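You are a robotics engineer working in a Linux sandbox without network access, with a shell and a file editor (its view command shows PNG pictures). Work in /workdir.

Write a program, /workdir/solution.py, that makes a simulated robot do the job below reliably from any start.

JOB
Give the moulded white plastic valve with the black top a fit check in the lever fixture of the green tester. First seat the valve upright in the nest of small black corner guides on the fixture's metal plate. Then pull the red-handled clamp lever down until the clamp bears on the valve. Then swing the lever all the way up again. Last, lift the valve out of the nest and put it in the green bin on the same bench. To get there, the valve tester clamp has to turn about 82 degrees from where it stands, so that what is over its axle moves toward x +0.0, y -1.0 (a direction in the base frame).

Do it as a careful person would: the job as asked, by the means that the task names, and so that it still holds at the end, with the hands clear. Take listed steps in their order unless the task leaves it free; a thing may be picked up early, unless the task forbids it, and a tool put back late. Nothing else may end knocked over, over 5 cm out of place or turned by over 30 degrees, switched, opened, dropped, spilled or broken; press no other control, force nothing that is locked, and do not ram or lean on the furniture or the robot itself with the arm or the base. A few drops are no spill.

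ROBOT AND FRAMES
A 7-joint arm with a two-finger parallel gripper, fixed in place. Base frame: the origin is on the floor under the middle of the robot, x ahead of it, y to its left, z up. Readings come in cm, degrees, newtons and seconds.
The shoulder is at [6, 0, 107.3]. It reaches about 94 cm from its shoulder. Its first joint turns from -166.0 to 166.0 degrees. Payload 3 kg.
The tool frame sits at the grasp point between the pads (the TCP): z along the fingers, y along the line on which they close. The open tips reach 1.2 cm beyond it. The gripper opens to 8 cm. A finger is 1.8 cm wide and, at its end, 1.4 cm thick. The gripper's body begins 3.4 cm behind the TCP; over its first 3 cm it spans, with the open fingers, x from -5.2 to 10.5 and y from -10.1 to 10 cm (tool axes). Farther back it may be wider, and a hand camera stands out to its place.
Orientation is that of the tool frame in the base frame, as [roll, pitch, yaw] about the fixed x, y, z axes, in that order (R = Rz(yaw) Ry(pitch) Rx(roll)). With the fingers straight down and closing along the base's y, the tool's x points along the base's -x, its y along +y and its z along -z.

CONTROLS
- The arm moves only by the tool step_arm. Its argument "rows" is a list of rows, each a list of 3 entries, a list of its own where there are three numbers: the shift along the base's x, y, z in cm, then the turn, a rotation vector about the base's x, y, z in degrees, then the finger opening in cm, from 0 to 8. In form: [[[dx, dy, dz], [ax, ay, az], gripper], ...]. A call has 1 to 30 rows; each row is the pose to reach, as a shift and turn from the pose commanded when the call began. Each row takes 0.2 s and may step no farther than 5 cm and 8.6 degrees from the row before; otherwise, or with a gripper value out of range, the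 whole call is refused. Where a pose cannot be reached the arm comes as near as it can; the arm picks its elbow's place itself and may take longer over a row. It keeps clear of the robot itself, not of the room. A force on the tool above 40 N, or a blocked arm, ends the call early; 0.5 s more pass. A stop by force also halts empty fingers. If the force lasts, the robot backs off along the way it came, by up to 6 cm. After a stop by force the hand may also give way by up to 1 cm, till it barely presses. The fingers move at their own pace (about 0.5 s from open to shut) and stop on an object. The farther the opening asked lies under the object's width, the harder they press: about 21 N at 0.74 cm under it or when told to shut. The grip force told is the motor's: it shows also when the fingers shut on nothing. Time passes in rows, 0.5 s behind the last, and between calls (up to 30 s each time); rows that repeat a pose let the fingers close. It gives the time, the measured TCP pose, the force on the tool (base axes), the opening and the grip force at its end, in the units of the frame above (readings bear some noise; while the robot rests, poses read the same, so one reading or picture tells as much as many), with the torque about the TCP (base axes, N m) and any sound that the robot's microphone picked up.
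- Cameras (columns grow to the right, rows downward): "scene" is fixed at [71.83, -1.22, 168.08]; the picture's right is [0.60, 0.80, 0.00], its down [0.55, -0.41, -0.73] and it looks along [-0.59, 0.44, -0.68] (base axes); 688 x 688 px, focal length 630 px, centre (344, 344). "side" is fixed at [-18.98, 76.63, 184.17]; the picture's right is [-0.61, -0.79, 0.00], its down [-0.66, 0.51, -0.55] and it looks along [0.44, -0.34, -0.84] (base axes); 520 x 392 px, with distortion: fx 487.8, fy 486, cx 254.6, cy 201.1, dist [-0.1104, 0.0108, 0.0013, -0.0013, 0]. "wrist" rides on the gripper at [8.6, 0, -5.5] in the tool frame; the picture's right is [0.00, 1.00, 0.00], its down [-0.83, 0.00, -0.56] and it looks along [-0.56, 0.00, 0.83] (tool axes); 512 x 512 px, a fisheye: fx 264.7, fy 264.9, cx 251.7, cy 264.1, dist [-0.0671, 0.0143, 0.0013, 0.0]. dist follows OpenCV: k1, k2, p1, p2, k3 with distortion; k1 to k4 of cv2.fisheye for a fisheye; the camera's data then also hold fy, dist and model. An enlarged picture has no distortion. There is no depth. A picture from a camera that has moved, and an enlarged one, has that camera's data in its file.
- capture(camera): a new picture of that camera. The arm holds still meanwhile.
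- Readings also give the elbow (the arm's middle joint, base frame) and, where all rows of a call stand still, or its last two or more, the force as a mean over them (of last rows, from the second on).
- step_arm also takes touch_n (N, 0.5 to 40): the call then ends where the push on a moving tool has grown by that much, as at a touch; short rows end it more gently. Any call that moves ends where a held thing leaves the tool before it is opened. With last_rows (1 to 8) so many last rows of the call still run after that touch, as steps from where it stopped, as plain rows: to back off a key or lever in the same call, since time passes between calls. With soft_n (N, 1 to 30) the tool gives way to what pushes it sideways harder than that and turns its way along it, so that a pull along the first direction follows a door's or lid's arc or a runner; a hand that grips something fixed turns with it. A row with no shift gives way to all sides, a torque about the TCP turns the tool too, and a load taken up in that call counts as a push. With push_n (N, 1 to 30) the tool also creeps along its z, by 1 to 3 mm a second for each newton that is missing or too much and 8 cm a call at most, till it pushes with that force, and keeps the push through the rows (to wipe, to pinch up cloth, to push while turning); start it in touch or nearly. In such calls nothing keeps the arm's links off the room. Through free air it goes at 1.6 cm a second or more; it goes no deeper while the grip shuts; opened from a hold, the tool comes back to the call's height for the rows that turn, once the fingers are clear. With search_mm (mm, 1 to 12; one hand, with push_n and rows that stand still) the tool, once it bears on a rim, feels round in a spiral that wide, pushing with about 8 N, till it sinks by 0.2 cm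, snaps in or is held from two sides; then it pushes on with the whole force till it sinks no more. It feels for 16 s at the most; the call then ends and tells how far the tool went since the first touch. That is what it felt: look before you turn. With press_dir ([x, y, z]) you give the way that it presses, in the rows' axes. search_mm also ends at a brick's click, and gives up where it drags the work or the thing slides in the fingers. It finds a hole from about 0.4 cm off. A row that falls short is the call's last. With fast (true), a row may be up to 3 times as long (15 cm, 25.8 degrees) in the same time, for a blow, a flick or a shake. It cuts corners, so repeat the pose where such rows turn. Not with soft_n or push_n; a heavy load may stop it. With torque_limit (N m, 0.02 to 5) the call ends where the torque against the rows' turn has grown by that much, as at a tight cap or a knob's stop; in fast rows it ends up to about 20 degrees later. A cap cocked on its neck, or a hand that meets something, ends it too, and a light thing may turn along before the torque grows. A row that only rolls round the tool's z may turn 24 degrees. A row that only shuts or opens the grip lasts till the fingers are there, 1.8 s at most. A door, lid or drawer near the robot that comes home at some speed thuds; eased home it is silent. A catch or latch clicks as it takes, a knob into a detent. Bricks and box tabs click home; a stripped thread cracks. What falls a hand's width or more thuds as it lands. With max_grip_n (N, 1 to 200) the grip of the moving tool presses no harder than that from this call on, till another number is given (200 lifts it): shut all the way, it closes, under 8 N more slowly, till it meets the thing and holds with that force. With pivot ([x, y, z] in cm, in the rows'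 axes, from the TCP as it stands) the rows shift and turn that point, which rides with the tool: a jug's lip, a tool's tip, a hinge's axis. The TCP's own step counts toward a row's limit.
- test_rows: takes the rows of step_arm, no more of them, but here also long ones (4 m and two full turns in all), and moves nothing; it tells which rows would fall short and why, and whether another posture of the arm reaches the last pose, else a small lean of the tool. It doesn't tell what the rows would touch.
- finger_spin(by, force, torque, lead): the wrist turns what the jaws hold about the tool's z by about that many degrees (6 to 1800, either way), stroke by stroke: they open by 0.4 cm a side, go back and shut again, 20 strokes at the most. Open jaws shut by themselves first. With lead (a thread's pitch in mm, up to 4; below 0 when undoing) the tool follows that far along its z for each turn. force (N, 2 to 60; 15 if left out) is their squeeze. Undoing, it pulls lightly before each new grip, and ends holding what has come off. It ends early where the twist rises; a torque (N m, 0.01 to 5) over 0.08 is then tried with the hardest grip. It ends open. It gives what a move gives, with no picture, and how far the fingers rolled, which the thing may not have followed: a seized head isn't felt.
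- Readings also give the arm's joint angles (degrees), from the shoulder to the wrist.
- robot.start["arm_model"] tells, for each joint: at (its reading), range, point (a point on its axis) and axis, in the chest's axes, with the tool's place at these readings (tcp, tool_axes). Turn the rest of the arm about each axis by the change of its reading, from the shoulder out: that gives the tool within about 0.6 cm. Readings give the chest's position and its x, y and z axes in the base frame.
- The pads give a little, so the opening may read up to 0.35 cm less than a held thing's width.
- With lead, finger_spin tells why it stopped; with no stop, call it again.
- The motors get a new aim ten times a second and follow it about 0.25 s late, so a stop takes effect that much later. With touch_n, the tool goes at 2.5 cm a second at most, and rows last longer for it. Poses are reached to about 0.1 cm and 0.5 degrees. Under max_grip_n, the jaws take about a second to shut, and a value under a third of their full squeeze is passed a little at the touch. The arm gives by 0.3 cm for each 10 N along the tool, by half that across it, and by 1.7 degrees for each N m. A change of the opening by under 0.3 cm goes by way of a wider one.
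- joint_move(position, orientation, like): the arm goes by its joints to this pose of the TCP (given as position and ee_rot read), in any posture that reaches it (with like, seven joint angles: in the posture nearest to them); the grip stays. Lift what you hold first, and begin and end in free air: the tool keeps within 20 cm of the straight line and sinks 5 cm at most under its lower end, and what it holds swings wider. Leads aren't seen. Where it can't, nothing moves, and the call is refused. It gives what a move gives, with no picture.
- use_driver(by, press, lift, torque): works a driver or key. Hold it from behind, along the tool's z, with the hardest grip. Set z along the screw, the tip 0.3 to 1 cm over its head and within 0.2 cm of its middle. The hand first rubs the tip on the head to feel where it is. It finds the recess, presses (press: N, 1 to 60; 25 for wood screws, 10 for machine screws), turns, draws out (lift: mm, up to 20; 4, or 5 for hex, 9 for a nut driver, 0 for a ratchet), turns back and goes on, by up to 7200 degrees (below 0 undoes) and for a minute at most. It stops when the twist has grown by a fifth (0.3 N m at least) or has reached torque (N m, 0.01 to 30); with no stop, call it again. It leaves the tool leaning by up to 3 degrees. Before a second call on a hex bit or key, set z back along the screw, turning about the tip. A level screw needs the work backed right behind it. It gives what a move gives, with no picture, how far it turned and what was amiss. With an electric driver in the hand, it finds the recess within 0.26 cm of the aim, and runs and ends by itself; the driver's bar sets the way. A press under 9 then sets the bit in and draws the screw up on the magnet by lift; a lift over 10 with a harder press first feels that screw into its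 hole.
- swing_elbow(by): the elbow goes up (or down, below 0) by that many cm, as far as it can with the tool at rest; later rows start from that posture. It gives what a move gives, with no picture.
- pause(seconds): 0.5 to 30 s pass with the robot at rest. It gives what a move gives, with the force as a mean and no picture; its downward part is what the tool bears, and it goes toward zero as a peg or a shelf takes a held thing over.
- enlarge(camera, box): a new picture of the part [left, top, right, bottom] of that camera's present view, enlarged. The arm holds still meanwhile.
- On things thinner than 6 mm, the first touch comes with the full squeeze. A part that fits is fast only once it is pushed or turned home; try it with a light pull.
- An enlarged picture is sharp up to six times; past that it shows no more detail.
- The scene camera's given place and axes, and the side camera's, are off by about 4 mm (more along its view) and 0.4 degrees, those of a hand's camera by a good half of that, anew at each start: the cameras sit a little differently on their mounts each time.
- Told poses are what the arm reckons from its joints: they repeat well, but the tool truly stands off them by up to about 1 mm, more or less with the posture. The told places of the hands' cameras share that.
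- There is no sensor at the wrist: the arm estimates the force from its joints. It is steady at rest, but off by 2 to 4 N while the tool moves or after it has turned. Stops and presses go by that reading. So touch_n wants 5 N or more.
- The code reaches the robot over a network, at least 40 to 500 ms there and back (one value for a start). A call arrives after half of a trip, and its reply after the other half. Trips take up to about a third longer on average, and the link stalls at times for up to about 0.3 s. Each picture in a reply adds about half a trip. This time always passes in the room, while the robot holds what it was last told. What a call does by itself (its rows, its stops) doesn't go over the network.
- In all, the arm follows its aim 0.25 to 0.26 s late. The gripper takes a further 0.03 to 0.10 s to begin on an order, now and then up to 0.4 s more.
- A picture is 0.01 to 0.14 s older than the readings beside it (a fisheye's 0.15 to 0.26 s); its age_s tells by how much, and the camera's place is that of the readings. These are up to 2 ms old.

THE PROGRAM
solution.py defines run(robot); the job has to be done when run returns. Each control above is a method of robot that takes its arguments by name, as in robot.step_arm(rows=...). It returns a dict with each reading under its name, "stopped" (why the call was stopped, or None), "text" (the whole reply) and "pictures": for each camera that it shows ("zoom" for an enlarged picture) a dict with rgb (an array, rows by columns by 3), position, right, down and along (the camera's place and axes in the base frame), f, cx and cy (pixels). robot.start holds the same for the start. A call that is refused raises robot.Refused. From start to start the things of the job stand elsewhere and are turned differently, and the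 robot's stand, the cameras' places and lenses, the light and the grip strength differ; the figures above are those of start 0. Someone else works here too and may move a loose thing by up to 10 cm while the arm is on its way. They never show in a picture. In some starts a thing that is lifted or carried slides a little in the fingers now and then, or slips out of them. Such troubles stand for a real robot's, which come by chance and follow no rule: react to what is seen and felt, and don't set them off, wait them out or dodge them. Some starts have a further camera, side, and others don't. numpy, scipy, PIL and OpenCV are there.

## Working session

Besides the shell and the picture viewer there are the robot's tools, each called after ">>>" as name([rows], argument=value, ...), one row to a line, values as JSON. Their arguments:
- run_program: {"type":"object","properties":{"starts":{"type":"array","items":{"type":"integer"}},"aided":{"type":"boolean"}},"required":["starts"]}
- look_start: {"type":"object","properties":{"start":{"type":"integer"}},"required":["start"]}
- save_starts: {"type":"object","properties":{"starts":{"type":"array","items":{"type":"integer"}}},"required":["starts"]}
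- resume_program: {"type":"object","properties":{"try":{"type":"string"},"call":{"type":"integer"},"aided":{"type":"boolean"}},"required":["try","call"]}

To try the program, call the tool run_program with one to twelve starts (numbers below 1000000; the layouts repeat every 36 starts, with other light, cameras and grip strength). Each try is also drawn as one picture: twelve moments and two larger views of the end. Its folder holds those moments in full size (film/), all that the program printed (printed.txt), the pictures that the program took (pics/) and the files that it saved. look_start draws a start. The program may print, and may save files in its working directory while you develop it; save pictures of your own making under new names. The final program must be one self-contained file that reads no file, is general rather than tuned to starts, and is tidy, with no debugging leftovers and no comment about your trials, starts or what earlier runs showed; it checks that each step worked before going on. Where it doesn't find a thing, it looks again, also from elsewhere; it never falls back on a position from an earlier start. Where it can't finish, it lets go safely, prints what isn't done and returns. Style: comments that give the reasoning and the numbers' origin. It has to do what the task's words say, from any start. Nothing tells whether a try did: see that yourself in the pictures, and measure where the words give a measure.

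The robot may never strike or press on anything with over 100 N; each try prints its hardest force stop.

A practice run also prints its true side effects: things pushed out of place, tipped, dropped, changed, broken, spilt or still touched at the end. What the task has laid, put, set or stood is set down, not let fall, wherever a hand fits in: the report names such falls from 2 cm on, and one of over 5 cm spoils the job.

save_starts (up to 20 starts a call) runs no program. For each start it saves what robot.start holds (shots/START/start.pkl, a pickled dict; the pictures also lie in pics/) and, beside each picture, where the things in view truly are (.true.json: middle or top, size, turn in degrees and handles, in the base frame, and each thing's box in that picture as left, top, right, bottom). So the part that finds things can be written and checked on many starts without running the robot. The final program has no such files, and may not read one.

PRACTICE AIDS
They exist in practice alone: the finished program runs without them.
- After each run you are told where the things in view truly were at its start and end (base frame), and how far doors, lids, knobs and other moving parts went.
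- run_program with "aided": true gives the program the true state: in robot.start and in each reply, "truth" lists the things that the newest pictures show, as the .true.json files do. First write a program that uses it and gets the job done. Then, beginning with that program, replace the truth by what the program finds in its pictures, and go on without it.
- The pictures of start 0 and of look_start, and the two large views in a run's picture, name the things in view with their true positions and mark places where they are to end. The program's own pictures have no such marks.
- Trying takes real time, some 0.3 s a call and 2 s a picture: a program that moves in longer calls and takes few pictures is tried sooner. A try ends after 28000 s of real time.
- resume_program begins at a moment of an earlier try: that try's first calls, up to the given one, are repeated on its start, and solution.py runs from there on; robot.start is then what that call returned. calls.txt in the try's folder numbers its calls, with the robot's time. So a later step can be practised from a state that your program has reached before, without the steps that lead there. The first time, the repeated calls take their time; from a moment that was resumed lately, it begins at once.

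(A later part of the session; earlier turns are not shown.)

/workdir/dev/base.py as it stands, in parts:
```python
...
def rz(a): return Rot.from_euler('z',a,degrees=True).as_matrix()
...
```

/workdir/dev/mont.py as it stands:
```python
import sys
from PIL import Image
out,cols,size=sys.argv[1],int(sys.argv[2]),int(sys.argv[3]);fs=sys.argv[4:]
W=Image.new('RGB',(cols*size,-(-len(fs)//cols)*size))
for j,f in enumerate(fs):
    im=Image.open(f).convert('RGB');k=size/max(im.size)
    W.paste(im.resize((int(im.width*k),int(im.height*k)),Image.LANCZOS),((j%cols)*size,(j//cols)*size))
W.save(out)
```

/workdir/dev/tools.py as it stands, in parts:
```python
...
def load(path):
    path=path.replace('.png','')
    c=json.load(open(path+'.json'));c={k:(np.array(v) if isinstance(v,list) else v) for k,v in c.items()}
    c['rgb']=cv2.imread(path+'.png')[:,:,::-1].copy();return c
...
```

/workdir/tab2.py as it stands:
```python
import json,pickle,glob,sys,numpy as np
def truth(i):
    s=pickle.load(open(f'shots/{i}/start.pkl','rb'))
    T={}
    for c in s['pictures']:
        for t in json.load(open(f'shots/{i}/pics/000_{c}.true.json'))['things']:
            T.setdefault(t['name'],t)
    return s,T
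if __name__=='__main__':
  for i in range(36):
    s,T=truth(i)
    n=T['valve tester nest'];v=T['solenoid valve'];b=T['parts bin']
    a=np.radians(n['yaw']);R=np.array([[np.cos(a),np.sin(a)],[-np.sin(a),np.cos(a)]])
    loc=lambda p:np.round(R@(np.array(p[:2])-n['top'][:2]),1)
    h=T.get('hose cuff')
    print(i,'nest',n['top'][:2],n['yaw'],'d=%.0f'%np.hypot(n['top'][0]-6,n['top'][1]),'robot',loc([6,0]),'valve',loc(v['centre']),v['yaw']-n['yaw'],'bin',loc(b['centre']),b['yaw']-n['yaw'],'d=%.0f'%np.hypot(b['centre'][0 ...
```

```bash
cd /workdir; cat dev/aided1.py; cat solution.py; cat shots/3/pics/000_scene.true.json; cat shots/3/pics/000_scene.json
```

```text
import numpy as np, cv2, pickle
from scipy.spatial.transform import Rotation as Rot
def unit(v):
    v=np.asarray(v,float); return v/np.linalg.norm(v)
def rz(a): return Rot.from_euler('z',a,degrees=True).as_matrix()
def rx(a): return Rot.from_euler('x',a,degrees=True).as_matrix()
def ry(a): return Rot.from_euler('y',a,degrees=True).as_matrix()
def project(cam,P):
    P=np.atleast_2d(P)-cam['position']
    x,y,z=P@cam['right'],P@cam['down'],P@cam['along']
    f=cam['f'];fy=cam.get('fy',f);m=cam.get('model')
    if m=='fisheye':
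        r=np.hypot(x,y)+1e-12;t=np.arctan2(r,z);k=cam['dist']
        td=t*(1+k[0]*t**2+k[1]*t**4+k[2]*t**6+k[3]*t**8)
        u,v=x/r*td,y/r*td
    else:
        u,v=x/z,y/z
        if m=='radial':
            k1,k2,p1,p2,k3=cam['dist'];r2=u*u+v*v;g=1+k1*r2+k2*r2**2+k3*r2**3
            u,v=u*g+2*p1*u*v+p2*(r2+2*u*u),v*g+p1*(r2+2*v*v)+2*p2*u*v
    return np.stack([cam['cx']+f*u,cam['cy']+fy*v],1)
class Arm:
    def __init__(s,robot):
        s.r=robot;s.last=robot.start
        s.p=np.array(s.last['position'],float);s.R=Rot.from_euler('xyz',s.last['ee_rot'],degrees=True).as_matrix();s.g=8.0
    def meas(s):
        return np.array(s.last['position'],float),Rot.from_euler('xyz',s.last['ee_rot'],degrees=True).as_matrix()
    def rows(s,poses,g=None,**kw):
        if g is not None: s.g=g
        for i in range(0,len(poses),30):
            ch=poses[i:i+30]
            rows=[[(p-s.p).tolist(),Rot.from_matrix(R@s.R.T).as_rotvec(degrees=True).tolist(),s.g] for p,R in ch]
            s.last=s.r.step_arm(rows=rows,**kw)
            if s.last['stopped']:
                print('STOP',s.last['text']);s.p,s.R=s.meas();return s.last
            s.p,s.R=ch[-1]
        return s.last
    def go(s,p,R=None,g=None,step=4,**kw):
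        p=np.array(p,float);R=s.R if R is None else R
        rv=Rot.from_matrix(R@s.R.T).as_rotvec()
        n=max(1,int(np.ceil(max(np.linalg.norm(p-s.p)/step,np.degrees(np.linalg.norm(rv))/8))))
        return s.rows([(s.p+(p-s.p)*t,Rot.from_rotvec(rv*t).as_matrix()@s.R) for t in np.arange(1,n+1)/n],g,**kw)
DOWN=np.diag([-1.,1,-1])
import json
def hand(yaw,lean): return rz(yaw)@rx(lean)@rz(90)@DOWN
LOG=[]
def show(A,tag,F=np.eye(3)):
    l=A.last;t={t['name']:t for t in l.get('truth',[])}.get('solenoid valve')
    p,R=A.meas()
    rel=None if t is None else (np.round(R.T@(np.array(t['centre'])-p),1).tolist(),t['centre'],t['yaw'],t['tilt'])
    print(tag,l['clock'],l['position'],'F',np.round(F.T@l['contact_force'],1),'w',l['width'],l['grip_force'],l['stopped'],rel)
def keep(A,tag,r):
    LOG.append(dict(tag=tag,pics=r['pictures'],truth=r['truth'],position=A.last['position'],ee_rot=A.last['ee_rot'],width=A.last['width']))
    return {t['name']:t for t in r['truth']}
def snap(A,tag,name='wrist'):
    return keep(A,tag,A.r.capture(camera=name))
def zoom(A,tag,P,half):
    p,R=A.meas();c=dict(A.r.start['pictures']['wrist']);R0=Rot.from_euler('xyz',A.r.start['ee_rot'],degrees=True).as_matrix()
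    c['position']=p+R@R0.T@(c['position']-A.r.start['position'])
    for k in('right','down','along'): c[k]=R@R0.T@c[k]
    u=project(c,P)[0];h=half*c['f']/np.linalg.norm(P-c['position'])
    return keep(A,tag,A.r.enlarge(camera='wrist',box=[int(max(0,u[0]-h)),int(max(0,u[1]-h)),int(min(512,u[0]+h)),int(min(512,u[1]+h))]))
def go(A,p,R=None,g=None,step=4,**kw):
    p=np.array(p,float);R=A.R if R is None else R
    rv=Rot.from_matrix(R@A.R.T).as_rotvec()
    n=max(1,int(np.ceil(max(np.linalg.norm(p-A.p)/step,np.degrees(np.linalg.norm(rv))/8))))
    return A.rows([(A.p+(p-A.p)*t,Rot.from_rotvec(rv*t).as_matrix()@A.R) for t in np.arange(1,n+1)/n]+[(p,R)],g,**kw)
L=14;G=4.8
def pick(A,T,fy):
    for k in range(4):
        t=T['solenoid valve'];v=np.array(t['centre'])-[0,0,3.3]
        if t['tilt']>10: print('TIPPED',t);return False
        rad=np.degrees(np.arctan2(v[1],v[0]-6))-90
        yaw=rad+(t['yaw']-rad+90)%180-90
        R=hand(yaw,L)
        go(A,v+[0,0,G]-R[:,2]*7,R,g=5.2);show(A,'above')
        T.update(zoom(A,'pregrasp',v+[0,0,3],7))
        if np.linalg.norm(np.array(T['solenoid valve']['centre'])-t['centre'])<.3: break
        print('MOVED')
    go(A,v+[0,0,G],step=2);show(A,'down')
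    A.rows([(A.p,A.R)],g=0);show(A,'grip')
    return True
def run(robot):
  try: job(robot)
  finally: pickle.dump(LOG,open('log.pkl','wb'))
def job(robot):
    T={t['name']:t for t in robot.start['truth']}
    A=Arm(robot)
    n=T['valve tester nest'];N=np.array(n['top']);fy=n['yaw'];F=rz(fy)
    p=N+F@[0,-16,0]
    go(A,[p[0],p[1],A.p[2]],hand(fy,0))
    go(A,N+F@[0,-14,20]);T.update(snap(A,'far'))
    for a in (-40,40):
        go(A,N+F@[0,0,13]+rz(fy+a)@[0,-5,0]+F@[0,-4,0],hand(fy+a,0));zoom(A,'nest',N,10)
    go(A,N+F@[0,-14,16],hand(fy,0))
    for k in range(4):
        v=np.array(T['solenoid valve']['centre'])-[0,0,3.3]
        go(A,v+F@[0,-4,18],hand(fy,0));T.update(snap(A,'valve'))
        if not pick(A,T,fy): return
        zoom(A,'held',A.p+[0,0,-2],6)
        ok=True
        for p,R,s in ((A.p+[0,0,7.5],None,3),(N+F@[0,-12,G+5.5],hand(fy,L),3),(N+F@[0,-1,G+2],None,2),(N+F@[0,0,G+1],None,2)):
            go(A,p,R,step=s);show(A,'carry')
            if A.last['stopped']: ok=False;break
        if ok:
            zoom(A,'held2',A.p+[0,0,-2],6)
            go(A,N+F@[0,0,G-0.5],step=.3,touch_n=6);show(A,'touch')
        A.rows([(A.p,A.R)],g=5.2);show(A,'open')
        go(A,A.p-A.R[:,2]*7,step=3)
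        T.update(zoom(A,'seated',N+[0,0,2],9));show(A,'seated')
        t=T['solenoid valve']
        if ok and np.linalg.norm(np.array(t['centre'])-N-[0,0,3.3])<.4: break
        go(A,N+F@[0,-14,16],hand(fy,0))
    piv=N+F@[0,7.5,8.8];r=18.3
    def pose(a):
        return piv+F@[0,-r*np.cos(np.radians(a)),r*np.sin(np.radians(a))],hand(fy,30+(85-a)/82*12)
    p,R=pose(85)
    go(A,N+F@[0,-8,18],R)
    go(A,p-R[:,2]*5+F@[0,-3,0],R,g=5);show(A,'pre')
    snap(A,'handle')
    go(A,p,R,step=2);show(A,'at')
    A.rows([(A.p,A.R)],g=0,max_grip_n=20);show(A,'grip',F)
    A.rows([pose(x) for x in np.linspace(85,8,16)[1:]]+[pose(8)]);show(A,'arc 8',F)
    A.rows([pose(x) for x in np.linspace(8,-2,21)[1:]],touch_n=8);show(A,'arc touch',F)
    A.last=robot.pause(seconds=.5);show(A,'rest',F)
    print(snap(A,'clamped').get('valve tester clamp'))
    A.rows([pose(x) for x in np.linspace(4,81,16)[1:]]+[pose(81)]);show(A,'arc 81',F)
    A.rows([pose(x) for x in np.linspace(81,89,17)[1:]],touch_n=7);show(A,'arc touch',F)
    A.last=robot.pause(seconds=.5);show(A,'rest',F)
    A.rows([(A.p,A.R)],g=5,max_grip_n=200);show(A,'open')
    go(A,p-R[:,2]*5+F@[0,-3,0],R);print(snap(A,'handle').get('valve tester clamp'))
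    go(A,N+F@[0,-8,16],hand(fy,L))
    for k in range(3):
        if not pick(A,T,fy): return
        b=np.array(T['parts bin']['centre'])-[0,0,3];bl=F.T@(b-N)
        ok=True
        for p,R,s in ((A.p-A.R[:,2]*5.5,None,2),(N+F@[0,-20,G+5.5],hand(fy,L),3),(b+[0,0,G+7.5],None,3)):
            go(A,p,R,step=s);show(A,'carry')
            if A.last['stopped']: ok=False;break
        if ok: break
        go(A,A.p+[0,0,8],g=5.2);T.update(snap(A,'lost'))
    T.update(snap(A,'bin'));b=np.array(T['parts bin']['centre'])-[0,0,3]
    go(A,b+[0,0,G+7.5])
    go(A,b+[0,0,G+1.5],step=3)
    go(A,b+[0,0,G-0.2],step=.3,touch_n=6);show(A,'touch')
    A.rows([(A.p,A.R)],g=5.2);show(A,'open')
    go(A,b+[0,0,18]);snap(A,'end')
import numpy as np, cv2, pickle
from scipy.spatial.transform import Rotation as Rot
def unit(v):
    v=np.asarray(v,float); return v/np.linalg.norm(v)
def rz(a): return Rot.from_euler('z',a,degrees=True).as_matrix()
def rx(a): return Rot.from_euler('x',a,degrees=True).as_matrix()
def ry(a): return Rot.from_euler('y',a,degrees=True).as_matrix()
def project(cam,P):
    P=np.atleast_2d(P)-cam['position']
    x,y,z=P@cam['right'],P@cam['down'],P@cam['along']
    f=cam['f'];fy=cam.get('fy',f);m=cam.get('model')
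    if m=='fisheye':
        r=np.hypot(x,y)+1e-12;t=np.arctan2(r,z);k=cam['dist']
        td=t*(1+k[0]*t**2+k[1]*t**4+k[2]*t**6+k[3]*t**8)
        u,v=x/r*td,y/r*td
    else:
        u,v=x/z,y/z
        if m=='radial':
            k1,k2,p1,p2,k3=cam['dist'];r2=u*u+v*v;g=1+k1*r2+k2*r2**2+k3*r2**3
            u,v=u*g+2*p1*u*v+p2*(r2+2*u*u),v*g+p1*(r2+2*v*v)+2*p2*u*v
    return np.stack([cam['cx']+f*u,cam['cy']+fy*v],1)
class Arm:
    def __init__(s,robot):
        s.r=robot;s.last=robot.start
        s.p=np.array(s.last['position'],float);s.R=Rot.from_euler('xyz',s.last['ee_rot'],degrees=True).as_matrix();s.g=8.0
    def meas(s):
        return np.array(s.last['position'],float),Rot.from_euler('xyz',s.last['ee_rot'],degrees=True).as_matrix()
    def rows(s,poses,g=None,**kw):
        if g is not None: s.g=g
        for i in range(0,len(poses),30):
            ch=poses[i:i+30]
            rows=[[(p-s.p).tolist(),Rot.from_matrix(R@s.R.T).as_rotvec(degrees=True).tolist(),s.g] for p,R in ch]
            s.last=s.r.step_arm(rows=rows,**kw)
            if s.last['stopped']:
                print('STOP',s.last['text']);s.p,s.R=s.meas();return s.last
            s.p,s.R=ch[-1]
        return s.last
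    def go(s,p,R=None,g=None,step=4,**kw):
        p=np.array(p,float);R=s.R if R is None else R
        rv=Rot.from_matrix(R@s.R.T).as_rotvec()
        n=max(1,int(np.ceil(max(np.linalg.norm(p-s.p)/step,np.degrees(np.linalg.norm(rv))/8))))
        return s.rows([(s.p+(p-s.p)*t,Rot.from_rotvec(rv*t).as_matrix()@s.R) for t in np.arange(1,n+1)/n],g,**kw)
DOWN=np.diag([-1.,1,-1])
def hand(yaw,lean): return rz(yaw)@rx(lean)@rz(90)@DOWN
def fk(robot,q):
    m=robot.start['arm_model'];R=np.eye(3);t=np.zeros(3)
    for a,p,ax,x in zip(m['at'],m['point'],m['axis'],q):
        Q=Rot.from_rotvec(unit(ax)*(x-a),degrees=True).as_matrix();p=np.array(p)
        t=t+R@(p-Q@p);R=R@Q
    C=np.array(robot.start['chest axes']).T
    return C@(R@m['tcp']+t)+robot.start['chest position'],C@R@np.array(m['tool_axes']).T
def jm(robot,q):
    p,R=fk(robot,q)
    try:
        r=robot.joint_move(position=p.tolist(),orientation=Rot.from_matrix(R).as_euler('xyz',degrees=True).tolist(),like=list(q))
        print('OK',q,p.round(1),r['clock'],r['position'],r['joint angles'],r['stopped'],r['contact_force']);return True
    except robot.Refused as e:
        print('REFUSED',q,p.round(1),e);return False
def run(robot):
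    A=Arm(robot)
    print(fk(robot,robot.start['joint angles']))
    r=robot.test_rows(rows=[[[36,14,0],[0,0,0],8]]);print(r)
    r=robot.test_rows(rows=[[[0,0,-5],[0,0,0],8]]);print(r)
    if jm(robot,[70,-10,0,95,0,95,0]): return
    q=robot.start['joint angles']
    for q in ([100,-40,40,110,20,95,90],[150,-40,0,110,0,105,90],[150,-55,0,90,0,140,90],[150,-70,0,110,0,140,90],[60,-70,0,110,0,140,60],[60,-30,0,105,0,105,30]):
        jm(robot,q)
{"time_s": 0.0, "things": [{"name": "solenoid valve", "centre": [7.4, 29.6, 88.3], "size": [8.4, 3.4, 6.6], "yaw": 97.0, "tilt": 0, "foot_top_z": [85.0, 91.6], "box": [181, 388, 219, 432]}, {"name": "valve tester nest", "top": [15.0, 63.0, 87.0], "size": [10.0, 5.0], "yaw": 0.0}, {"name": "valve tester clamp", "centre": [15.0, 69.5, 106.8], "handles": [[15.0, 69.0, 112.8]], "moves": "turns", "axis": [-1.0, 0.0, 0.0], "pivot": [15.0, 70.5, 95.8], "now": 85.0, "shut_open": [-3.0, 85.0], "box": [373, 188, 390, 285]}, {"name": "parts bin", "centre": [56.9, 42.7, 88.0], "size": [14.0, 20.0, 6.0], "yaw": -75.0, "tilt": 0, "foot_top_z": [85.0, 91.0], "box": [399, 467, 564, 606]}, {"name": "water strainer", "centre": [28.4, 82.2, 148.5], "size": [8.0, 4.6, 6.4], "yaw": -3.0, "tilt": 0, "foot_top_z": [145.3, 151.7]}, {"name": "parts bin", "centre": [9.7, 88.5, 149.2], "size": [14.0, 20.0, 8.5], "yaw": -1.0, "tilt": 0, "foot_top_z": [145.0, 153.5]}, {"name": "valve tester power switch", "centre": [31.7, 54.9, 95.0], "handles": [[31.7, 54.2, 95.0]], "moves": "turns", "axis": [0.0, 1.0, 0.0], "pivot": [31.7, 56.0, 95.0], "now": 90.0, "shut_open": [0.0, 90.0], "box": [391, 358, 412, 376]}, {"name": "valve tester left sealing cup", "centre": [8.0, 63.0, 88.7], "moves": "slides", "axis": [1.0, 0.0, 0.0], "now": -0.0, "shut_open": [0.0, 2.6], "box":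 [331, 308, 340, 319]}, {"name": "water strainer", "centre": [28.6, 88.5, 148.5], "size": [8.0, 4.6, 6.4], "yaw": 1.0, "tilt": 0, "foot_top_z": [145.3, 151.7]}, {"name": "parts bin", "centre": [28.6, 88.5, 149.2], "size": [14.0, 20.0, 8.5], "yaw": -2.0, "tilt": 0, "foot_top_z": [145.0, 153.5], "box": [467, 0, 604, 26]}]}{"position": [77.9, -10.46, 176.99], "right": [0.7405, 0.6721, 0.0], "down": [0.4633, -0.5104, -0.7244], "along": [-0.4869, 0.5364, -0.6894], "f": 677.6, "cx": 344.0, "cy": 344.0, "age_s": 0.053}
```

```bash
cd /workdir; python dev/mont.py pics/m_scene.png 4 480 $(for i in 0 1 2 3 4 5 6 7 8 9 10 11; do echo shots/$i/pics/000_scene.png; done); python dev/mont.py pics/m_wrist.png 4 480 $(for i in 0 1 2 3 4 5 6 7 8 9 10 11; do echo shots/$i/pics/000_wrist.png; done)
python - <<'E'
import pickle,cv2,numpy as np
L=pickle.load(open('runs/007_start26/log.pkl','rb'))
import os
os.makedirs('pics/l26',exist_ok=True)
for i,l in enumerate(L):
    for k,p in l['pics'].items():
        cv2.imwrite(f'pics/l26/{i:02d}_{l["tag"]}.png',p['rgb'][:,:,::-1])
print(sorted(os.listdir('pics/l26')))
E
python dev/mont.py pics/m26.png 5 384 pics/l26/*.png
```

```text
['00_far.png', '01_nest.png', '02_nest.png', '03_valve.png', '04_pregrasp.png', '05_held.png', '06_held2.png', '07_seated.png', '08_handle.png', '09_clamped.png', '10_handle.png', '11_pregrasp.png', '12_lost.png', '13_pregrasp.png', '14_lost.png', '15_pregrasp.png', '16_lost.png', '17_bin.png', '18_end.png']
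```

View /workdir/pics/m_scene.png

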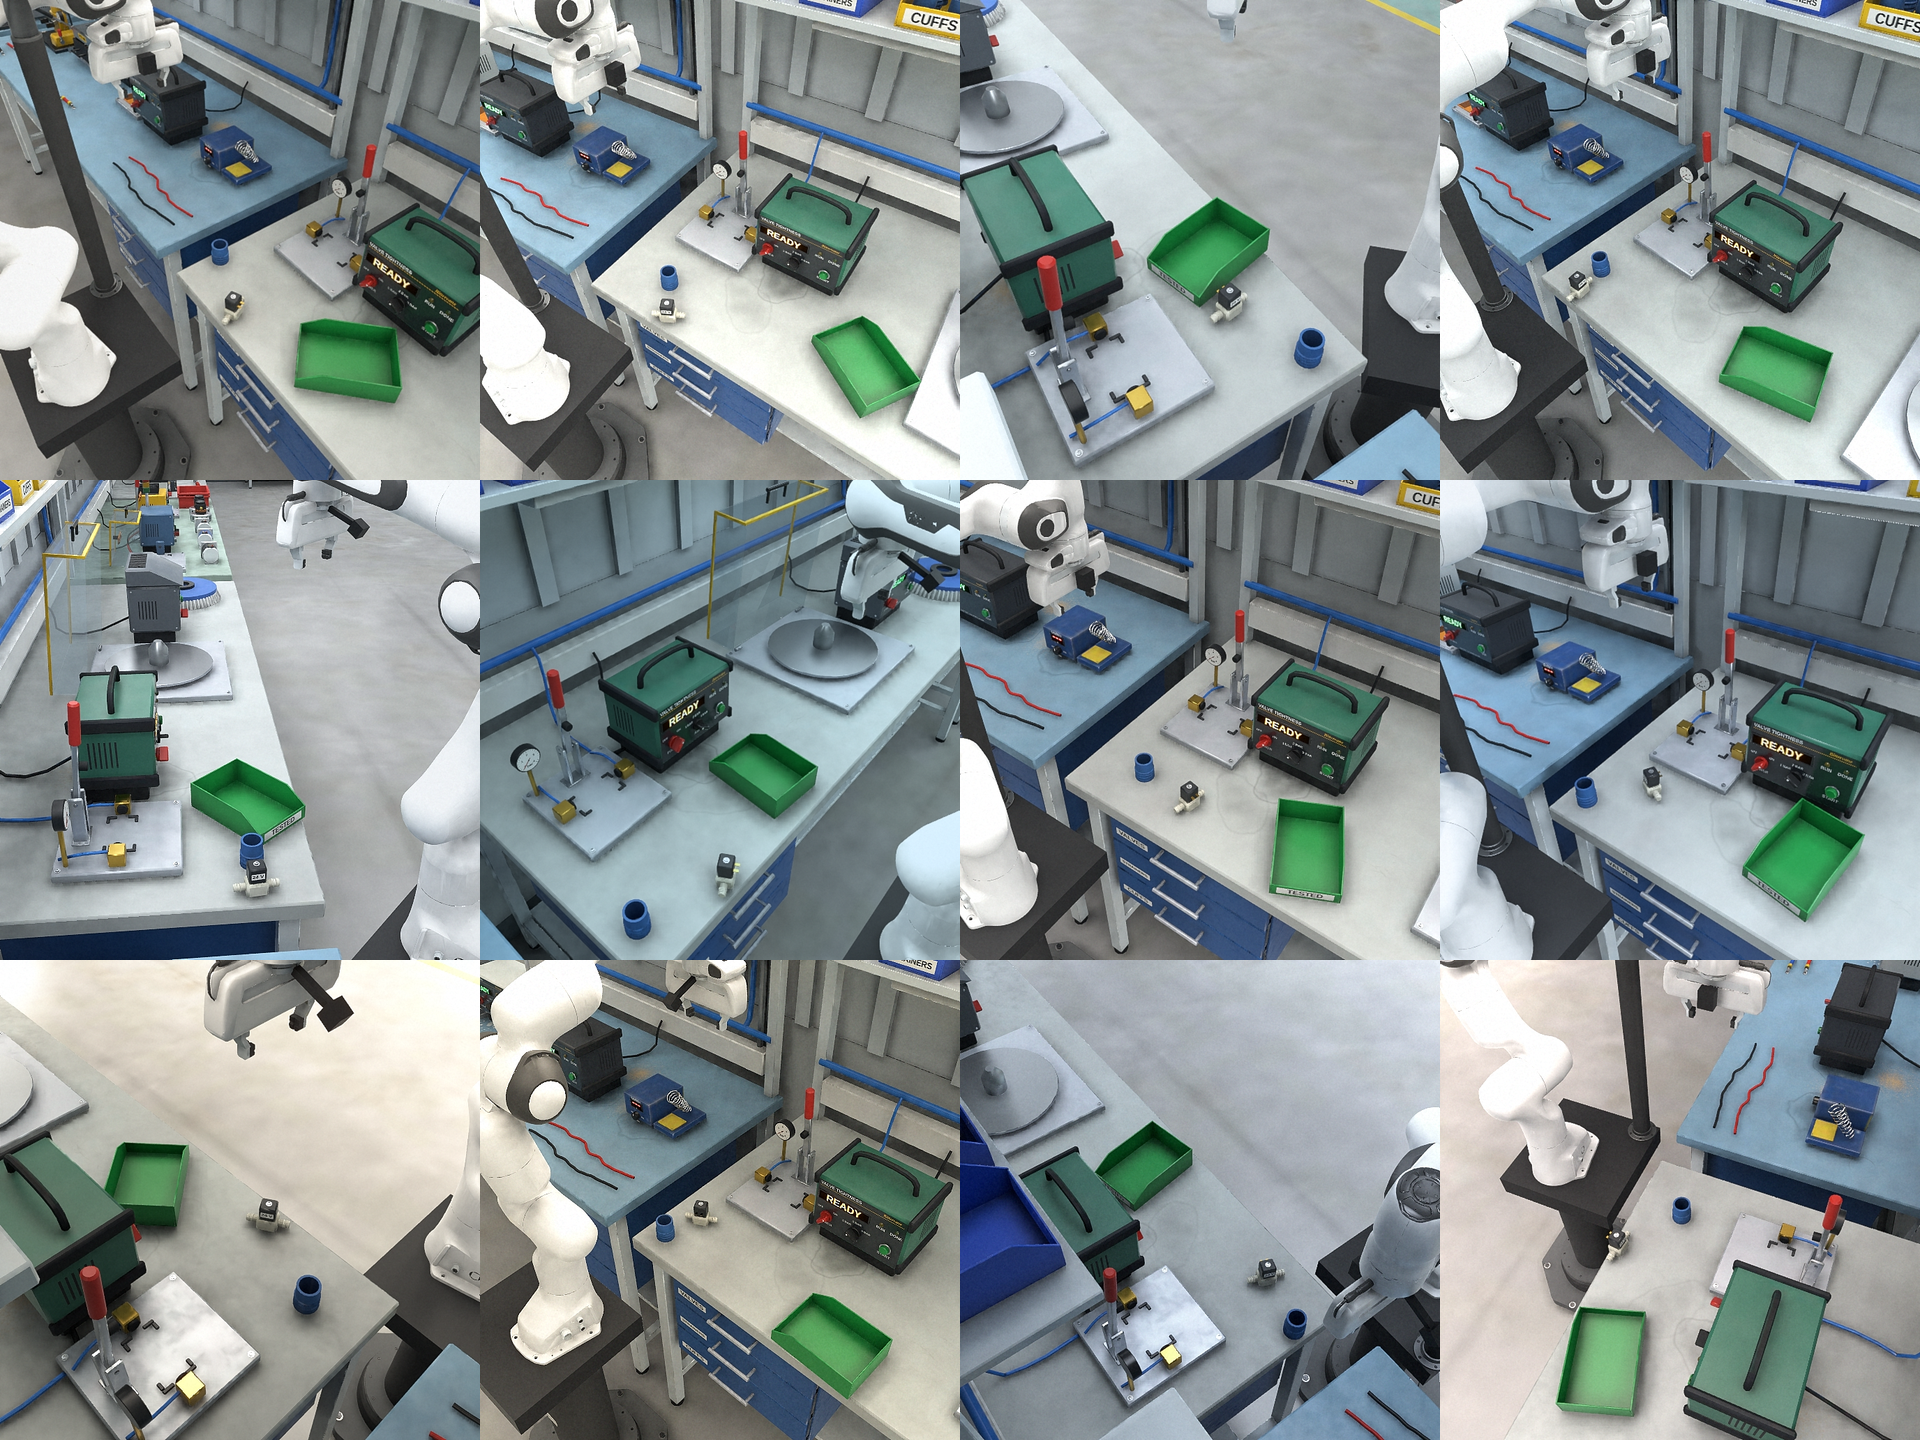

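View /workdir/pics/m26.png

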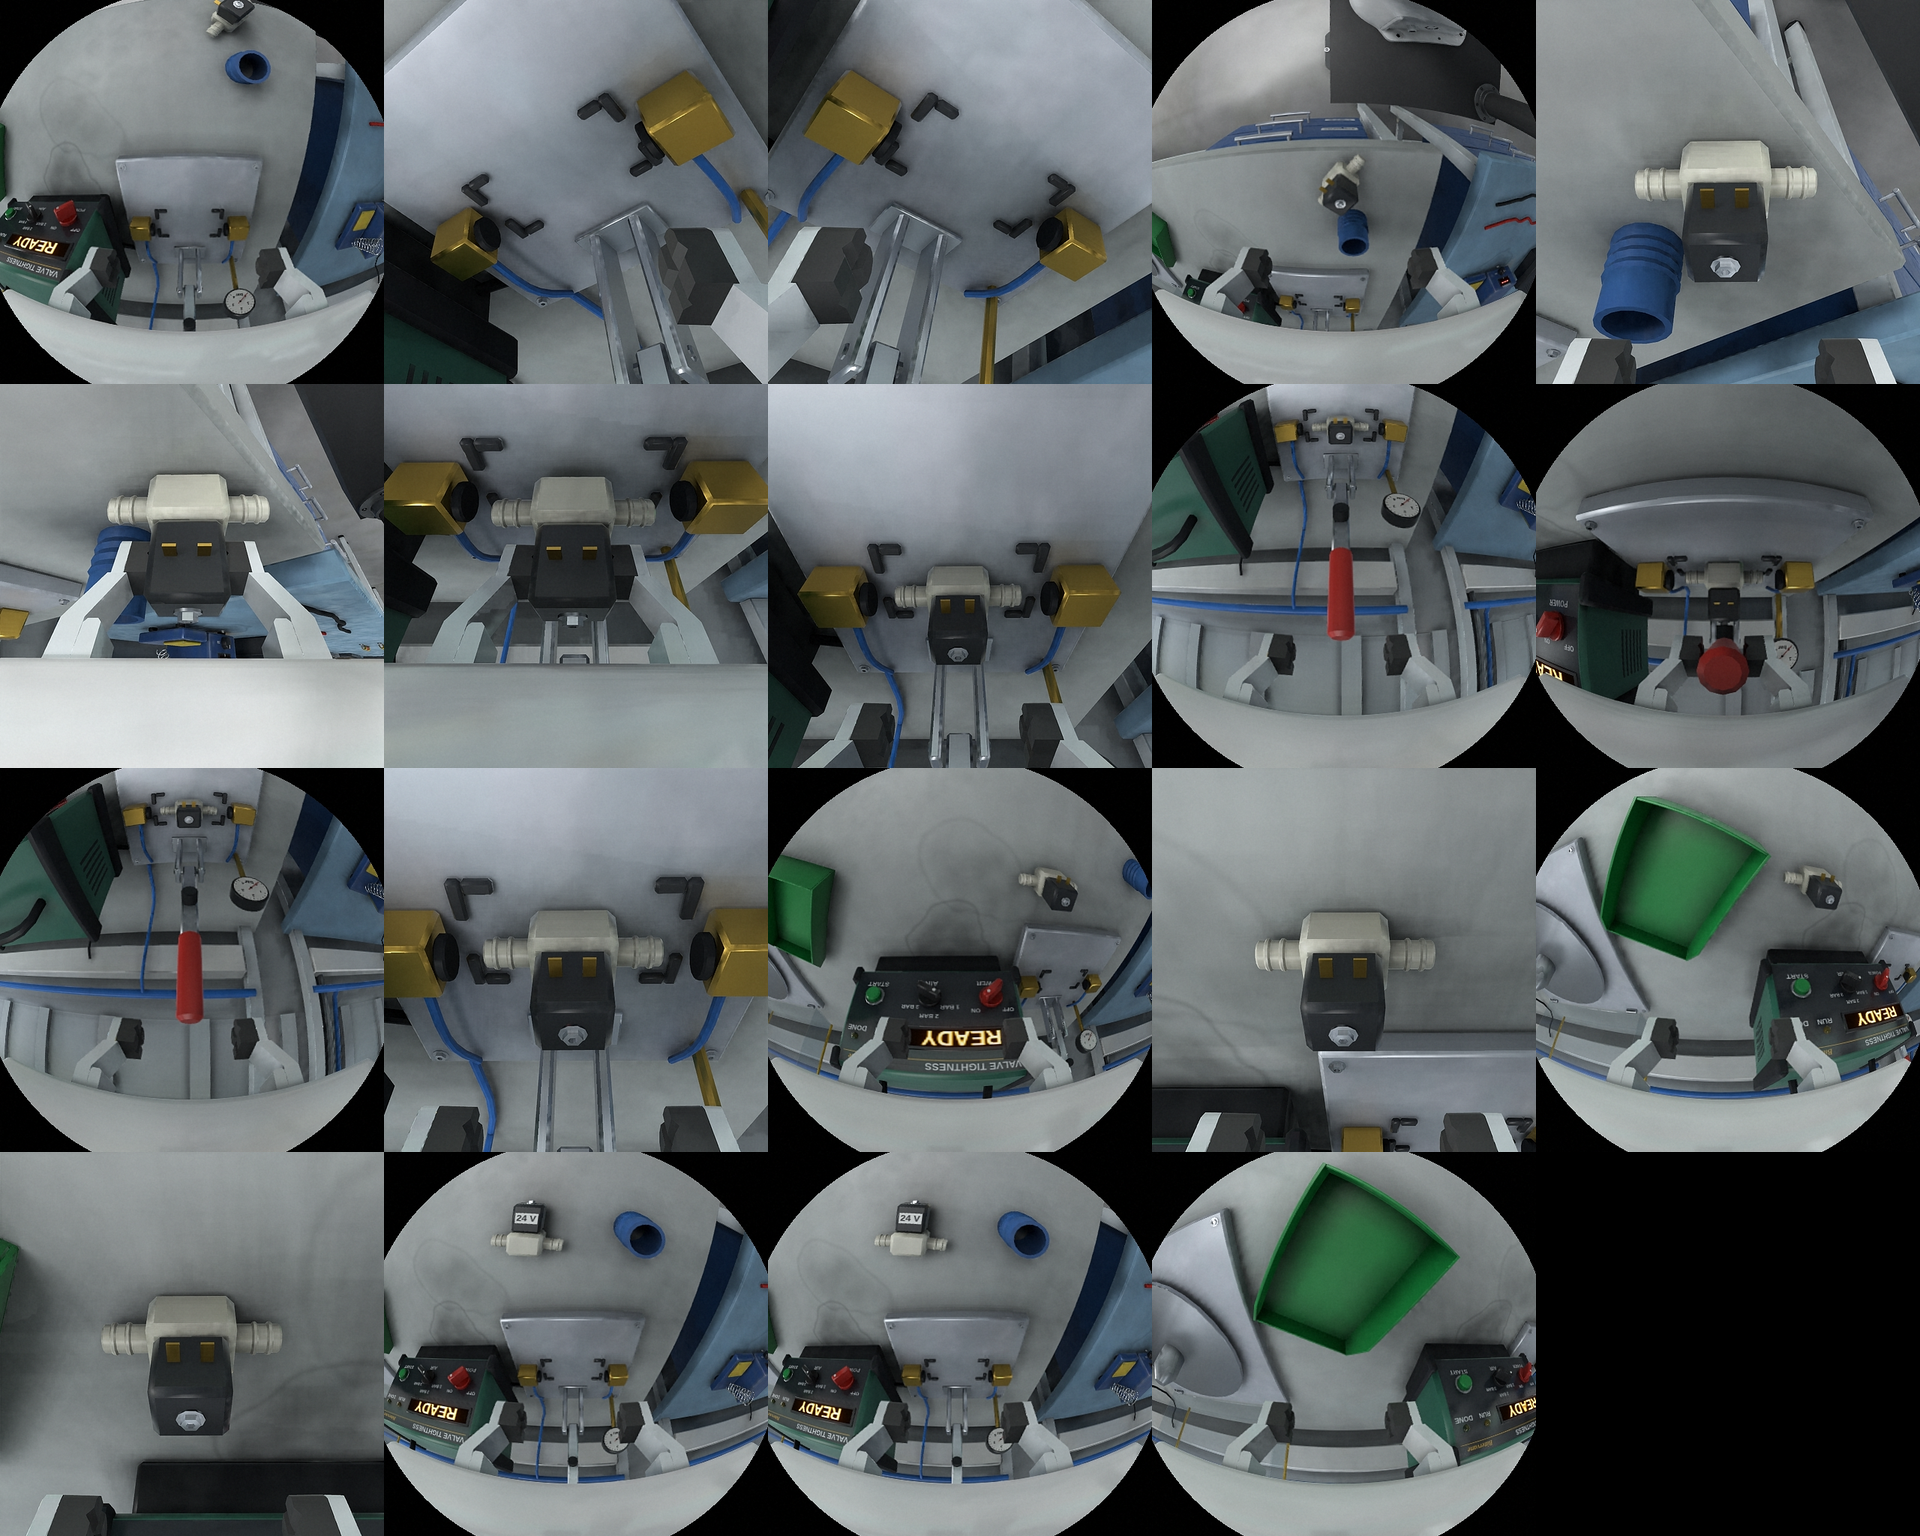

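```bash
cd /workdir; ls runs/007_start26 runs/007_start26/pics | head -40; python - <<'E'
import sys; sys.path.insert(0,'dev')
from base import *
from tab2 import truth
import numpy as np
for i in range(36):
    s,T=truth(i)
    n=T['valve tester nest'];F=rz(n['yaw']);N=np.array(n['top'])
    p=np.array(s['position'])
    az=lambda q:np.degrees(np.arctan2(q[1],q[0]-6))
    print(i,'tcp',p,'az %.0f r %.0f'%(az(p),np.hypot(p[0]-6,p[1])),'in fix',(F.T@(p-N)).round(0),'fy',n['yaw'],'nest az %.0f'%az(N),'yaw',s['ee_rot'][2],'j',np.round(s['joint angles']).astype(int).tolist(),'chest z',s['chest position'][2])
print(s['arm_model'])
E
```

```text
runs/007_start26:
calls.txt
film
film.png
log.pkl
pics
printed.txt
solution.py

runs/007_start26/pics:
000_scene.json
000_scene.png
000_side.json
000_side.png
000_wrist.json
000_wrist.png
004_wrist.json
004_wrist.png
006_zoom.json
006_zoom.png
009_zoom.json
009_zoom.png
012_wrist.json
012_wrist.png
015_zoom.json
015_zoom.png
018_zoom.json
018_zoom.png
025_zoom.json
025_zoom.png
030_zoom.json
030_zoom.png
033_wrist.json
033_wrist.png
042_wrist.json
042_wrist.png
049_wrist.json
049_wrist.png
053_zoom.json
053_zoom.png
0 tcp [-16.69  37.52 126.69] az 121 r 44 in fix [-37. -30.  40.] fy 0.0 nest az 78 yaw -180.0 j [49, -40, 49, 110, 29, 98, 94] chest z 107.32
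1 tcp [  2.6   42.11 132.56] az 95 r 42 in fix [-17. -21.  46.] fy 0.0 nest az 77 yaw -180.0 j [87, -21, 6, 103, 2, 98, 93] chest z 107.3
2 tcp [ 47.14   6.43 132.41] az 9 r 42 in fix [ 14. -30.  45.] fy -45.0 nest az 35 yaw 180.0 j [3, -22, 4, 104, 2, 98, 7] chest z 107.3
3 tcp [  7.6   53.04 131.79] az 88 r 53 in fix [ -7. -10.  45.] fy 0.0 nest az 82 yaw 179.9 j [82, -2, 6, 84, 0, 98, 88] chest z 107.29
4 tcp [ 47.67 -14.63 135.9 ] az -19 r 44 in fix [ 19. -40.  49.] fy -45.0 nest az 26 yaw 179.9 j [-14, -15, -4, 92, -1, 103, -18] chest z 107.31
5 tcp [ 38.74 -22.91 127.01] az -35 r 40 in fix [ 43. -34.  40.] fy -90.0 nest az 17 yaw 180.0 j [-25, -28, -8, 117, -4, 91, -32] chest z 107.29
6 tcp [ -4.66  41.78 123.82] az 104 r 43 in fix [-25. -21.  37.] fy 0.0 nest az 77 yaw 180.0 j [63, -28, 32, 117, 14, 87, 91] chest z 107.3
7 tcp [  3.6   49.4  128.84] az 93 r 49 in fix [-11. -14.  42.] fy 0.0 nest az 82 yaw 180.0 j [43, -14, 42, 98, 10, 93, 85] chest z 107.3
8 tcp [ 30.57  34.44 129.31] az 54 r 42 in fix [  6. -29.  42.] fy 0.0 nest az 73 yaw 180.0 j [51, -22, 2, 109, 1, 93, 54] chest z 107.3
9 tcp [ 51.92  -2.31 134.87] az -3 r 46 in fix [-18. -11.  48.] fy -90.0 nest az -19 yaw 180.0 j [-1, -13, -2, 91, 0, 101, -3] chest z 107.3
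10 tcp [-12.89  46.78 123.8 ] az 112 r 50 in fix [-33. -21.  37.] fy 0.0 nest az 78 yaw -179.9 j [73, -12, 34, 105, 7, 85, 106] chest z 107.29
11 tcp [ -7.53  40.38 125.84] az 109 r 43 in fix [-28. -28.  39.] fy 0.0 nest az 78 yaw 180.0 j [80, -26, 22, 115, 9, 89, 100] chest z 107.31
12 tcp [-12.71  35.92 123.86] az 118 r 41 in fix [-28. -27.  37.] fy 0.0 nest az 82 yaw -179.8 j [41, -52, 47, 119, 36, 100, 82] chest z 107.29
13 tcp [ 25.74  38.37 127.27] az 63 r 43 in fix [ 11. -25.  40.] fy 0.0 nest az 82 yaw 180.0 j [59, -22, 3, 112, 1, 90, 62] chest z 107.29
14 tcp [ -0.17  48.51 135.55] az 97 r 49 in fix [-20. -14.  49.] fy 0.0 nest az 77 yaw -180.0 j [96, -7, 1, 84, 0, 103, 97] chest z 107.29
15 tcp [ 29.68  42.18 130.75] az 61 r 48 in fix [ 10. -21.  44.] fy 0.0 nest az 77 yaw -180.0 j [58, -11, 3, 96, 0, 95, 60] chest z 107.31
16 tcp [ 40.81  16.78 136.52] az 26 r 39 in fix [ 16. -46.  50.] fy 0.0 nest az 73 yaw -179.9 j [18, -24, 5, 99, 2, 105, 23] chest z 107.3
17 tcp [-13.68  46.59 123.79] az 113 r 51 in fix [-34. -16.  37.] fy 0.0 nest az 77 yaw -179.9 j [75, -12, 33, 105, 6, 85, 108] chest z 107.31
18 tcp [ 13.04  46.05 131.63] az 81 r 47 in fix [ -7. -17.  45.] fy 0.0 nest az 77 yaw 180.0 j [75, -14, 5, 98, 1, 96, 80] chest z 107.3
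19 tcp [ -2.11  39.47 128.76] az 102 r 40 in fix [-22. -24.  42.] fy 0.0 nest az 77 yaw -179.9 j [59, -32, 30, 113, 15, 95, 86] chest z 107.3
20 tcp [ 28.47  24.53 126.61] az 48 r 33 in fix [  8. -38.  40.] fy 0.0 nest az 77 yaw 180.0 j [40, -39, 5, 126, 3, 93, 44] chest z 107.3
21 tcp [-15.12  46.1  123.85] az 115 r 51 in fix [-40. -17.  37.] fy 0.0 nest az 73 yaw 180.0 j [88, -11, 24, 105, 4, 85, 111] chest z 107.29
22 tcp [ 50.03  24.96 131.55] az 30 r 51 in fix [ 25. -38.  45.] fy 0.0 nest az 73 yaw -180.0 j [29, -6, 1, 90, 0, 97, 29] chest z 107.29
23 tcp [ 39.69  11.11 127.29] az 18 r 35 in fix [ 30. -37.  40.] fy -45.0 nest az 57 yaw 180.0 j [10, -35, 5, 122, 3, 93, 15] chest z 107.3
24 tcp [ 39.25  17.96 135.25] az 28 r 38 in fix [ 19. -50.  48.] fy 0.0 nest az 78 yaw -180.0 j [19, -26, 6, 103, 3, 103, 25] chest z 107.31
25 tcp [-20.16  35.78 123.72] az 126 r 44 in fix [-35. -27.  37.] fy 0.0 nest az 82 yaw -179.9 j [61, -36, 48, 115, 25, 91, 103] chest z 107.31
26 tcp [ 48.84  19.77 130.29] az 25 r 47 in fix [ 29. -43.  43.] fy 0.0 nest az 77 yaw -179.9 j [19, -14, 5, 100, 1, 94, 24] chest z 107.31
27 tcp [ 37.51   0.71 134.33] az 1 r 32 in fix [  1. -41.  47.] fy -45.0 nest az 27 yaw 180.0 j [0, -37, 1, 113, 0, 104, 1] chest z 107.3
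28 tcp [ 51.14  -3.47 129.93] az -4 r 45 in fix [ 19. -29.  43.] fy -45.0 nest az 30 yaw 179.9 j [-2, -17, -2, 103, -1, 94, -4] chest z 107.29
29 tcp [ -0.89  48.44 134.12] az 98 r 49 in fix [-21. -20.  47.] fy 0.0 nest az 78 yaw -179.9 j [98, -8, 0, 87, 0, 100, 98] chest z 107.33
30 tcp [ 19.03 -32.81 134.7 ] az -68 r 35 in fix [ 13. -44.  48.] fy -90.0 nest az -19 yaw 180.0 j [-60, -31, -5, 108, -3, 103, -65] chest z 107.3
31 tcp [-10.44  55.06 130.54] az 107 r 57 in fix [-30. -13.  44.] fy 0.0 nest az 78 yaw 180.0 j [100, 6, 7, 76, -1, 98, 107] chest z 107.3
32 tcp [ 46.46  23.43 133.22] az 30 r 47 in fix [ 26. -40.  46.] fy 0.0 nest az 77 yaw 180.0 j [27, -12, 2, 94, 0, 99, 30] chest z 107.31
33 tcp [ 45.92 -18.55 134.85] az -25 r 44 in fix [ 21. -39.  48.] fy -45.0 nest az 24 yaw 179.9 j [-19, -16, -5, 95, -1, 101, -24] chest z 107.3
34 tcp [ 26.93  32.02 134.64] az 57 r 38 in fix [ 12. -31.  48.] fy 0.0 nest az 82 yaw 180.0 j [48, -26, 6, 104, 3, 102, 54] chest z 107.29
35 tcp [ 24.38  39.   128.75] az 65 r 43 in fix [  9. -24.  42.] fy 0.0 nest az 82 yaw 180.0 j [60, -21, 4, 109, 1, 92, 64] chest z 107.29
{'at': [59.84, -21.28, 3.82, 109.01, 1.4, 92.24, 63.47], 'range': [[-164.0, 164.0], [-99.0, 99.0], [-164.0, 164.0], [6.0, 174.0], [-164.0, 164.0], [-33.0, 179.0], [-209.0, 119.0]], 'point': [[6.0, 0.0, 0.0], [6.0, 0.0, 0.0], [0.24, -9.92, 29.45], [3.62, -3.01, 32.43], [20.44, 31.12, 42.16], [20.44, 31.12, 42.16], [24.37, 38.99, 31.46]], 'axis': [[0.0, 0.0, 1.0], [-0.8646, 0.5025, 0.0], [-0.1823, -0.3138, 0.9318], [-0.8939, 0.4476, -0.0242], [0.4466, 0.8939, 0.0388], [-0.8946, 0.4469, 0.0001], [-0.0003, -0.0003, -1.0]], 'slides': [False, False, False, False, False, False, False], 'tcp': [24.37, 38.99, 21.46], 'tool_axes': [[-1.0, 0.0003, 0.0003], [0.0003, 1.0, -0.0003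], [-0.0003, -0.0003, -1.0]]}
```

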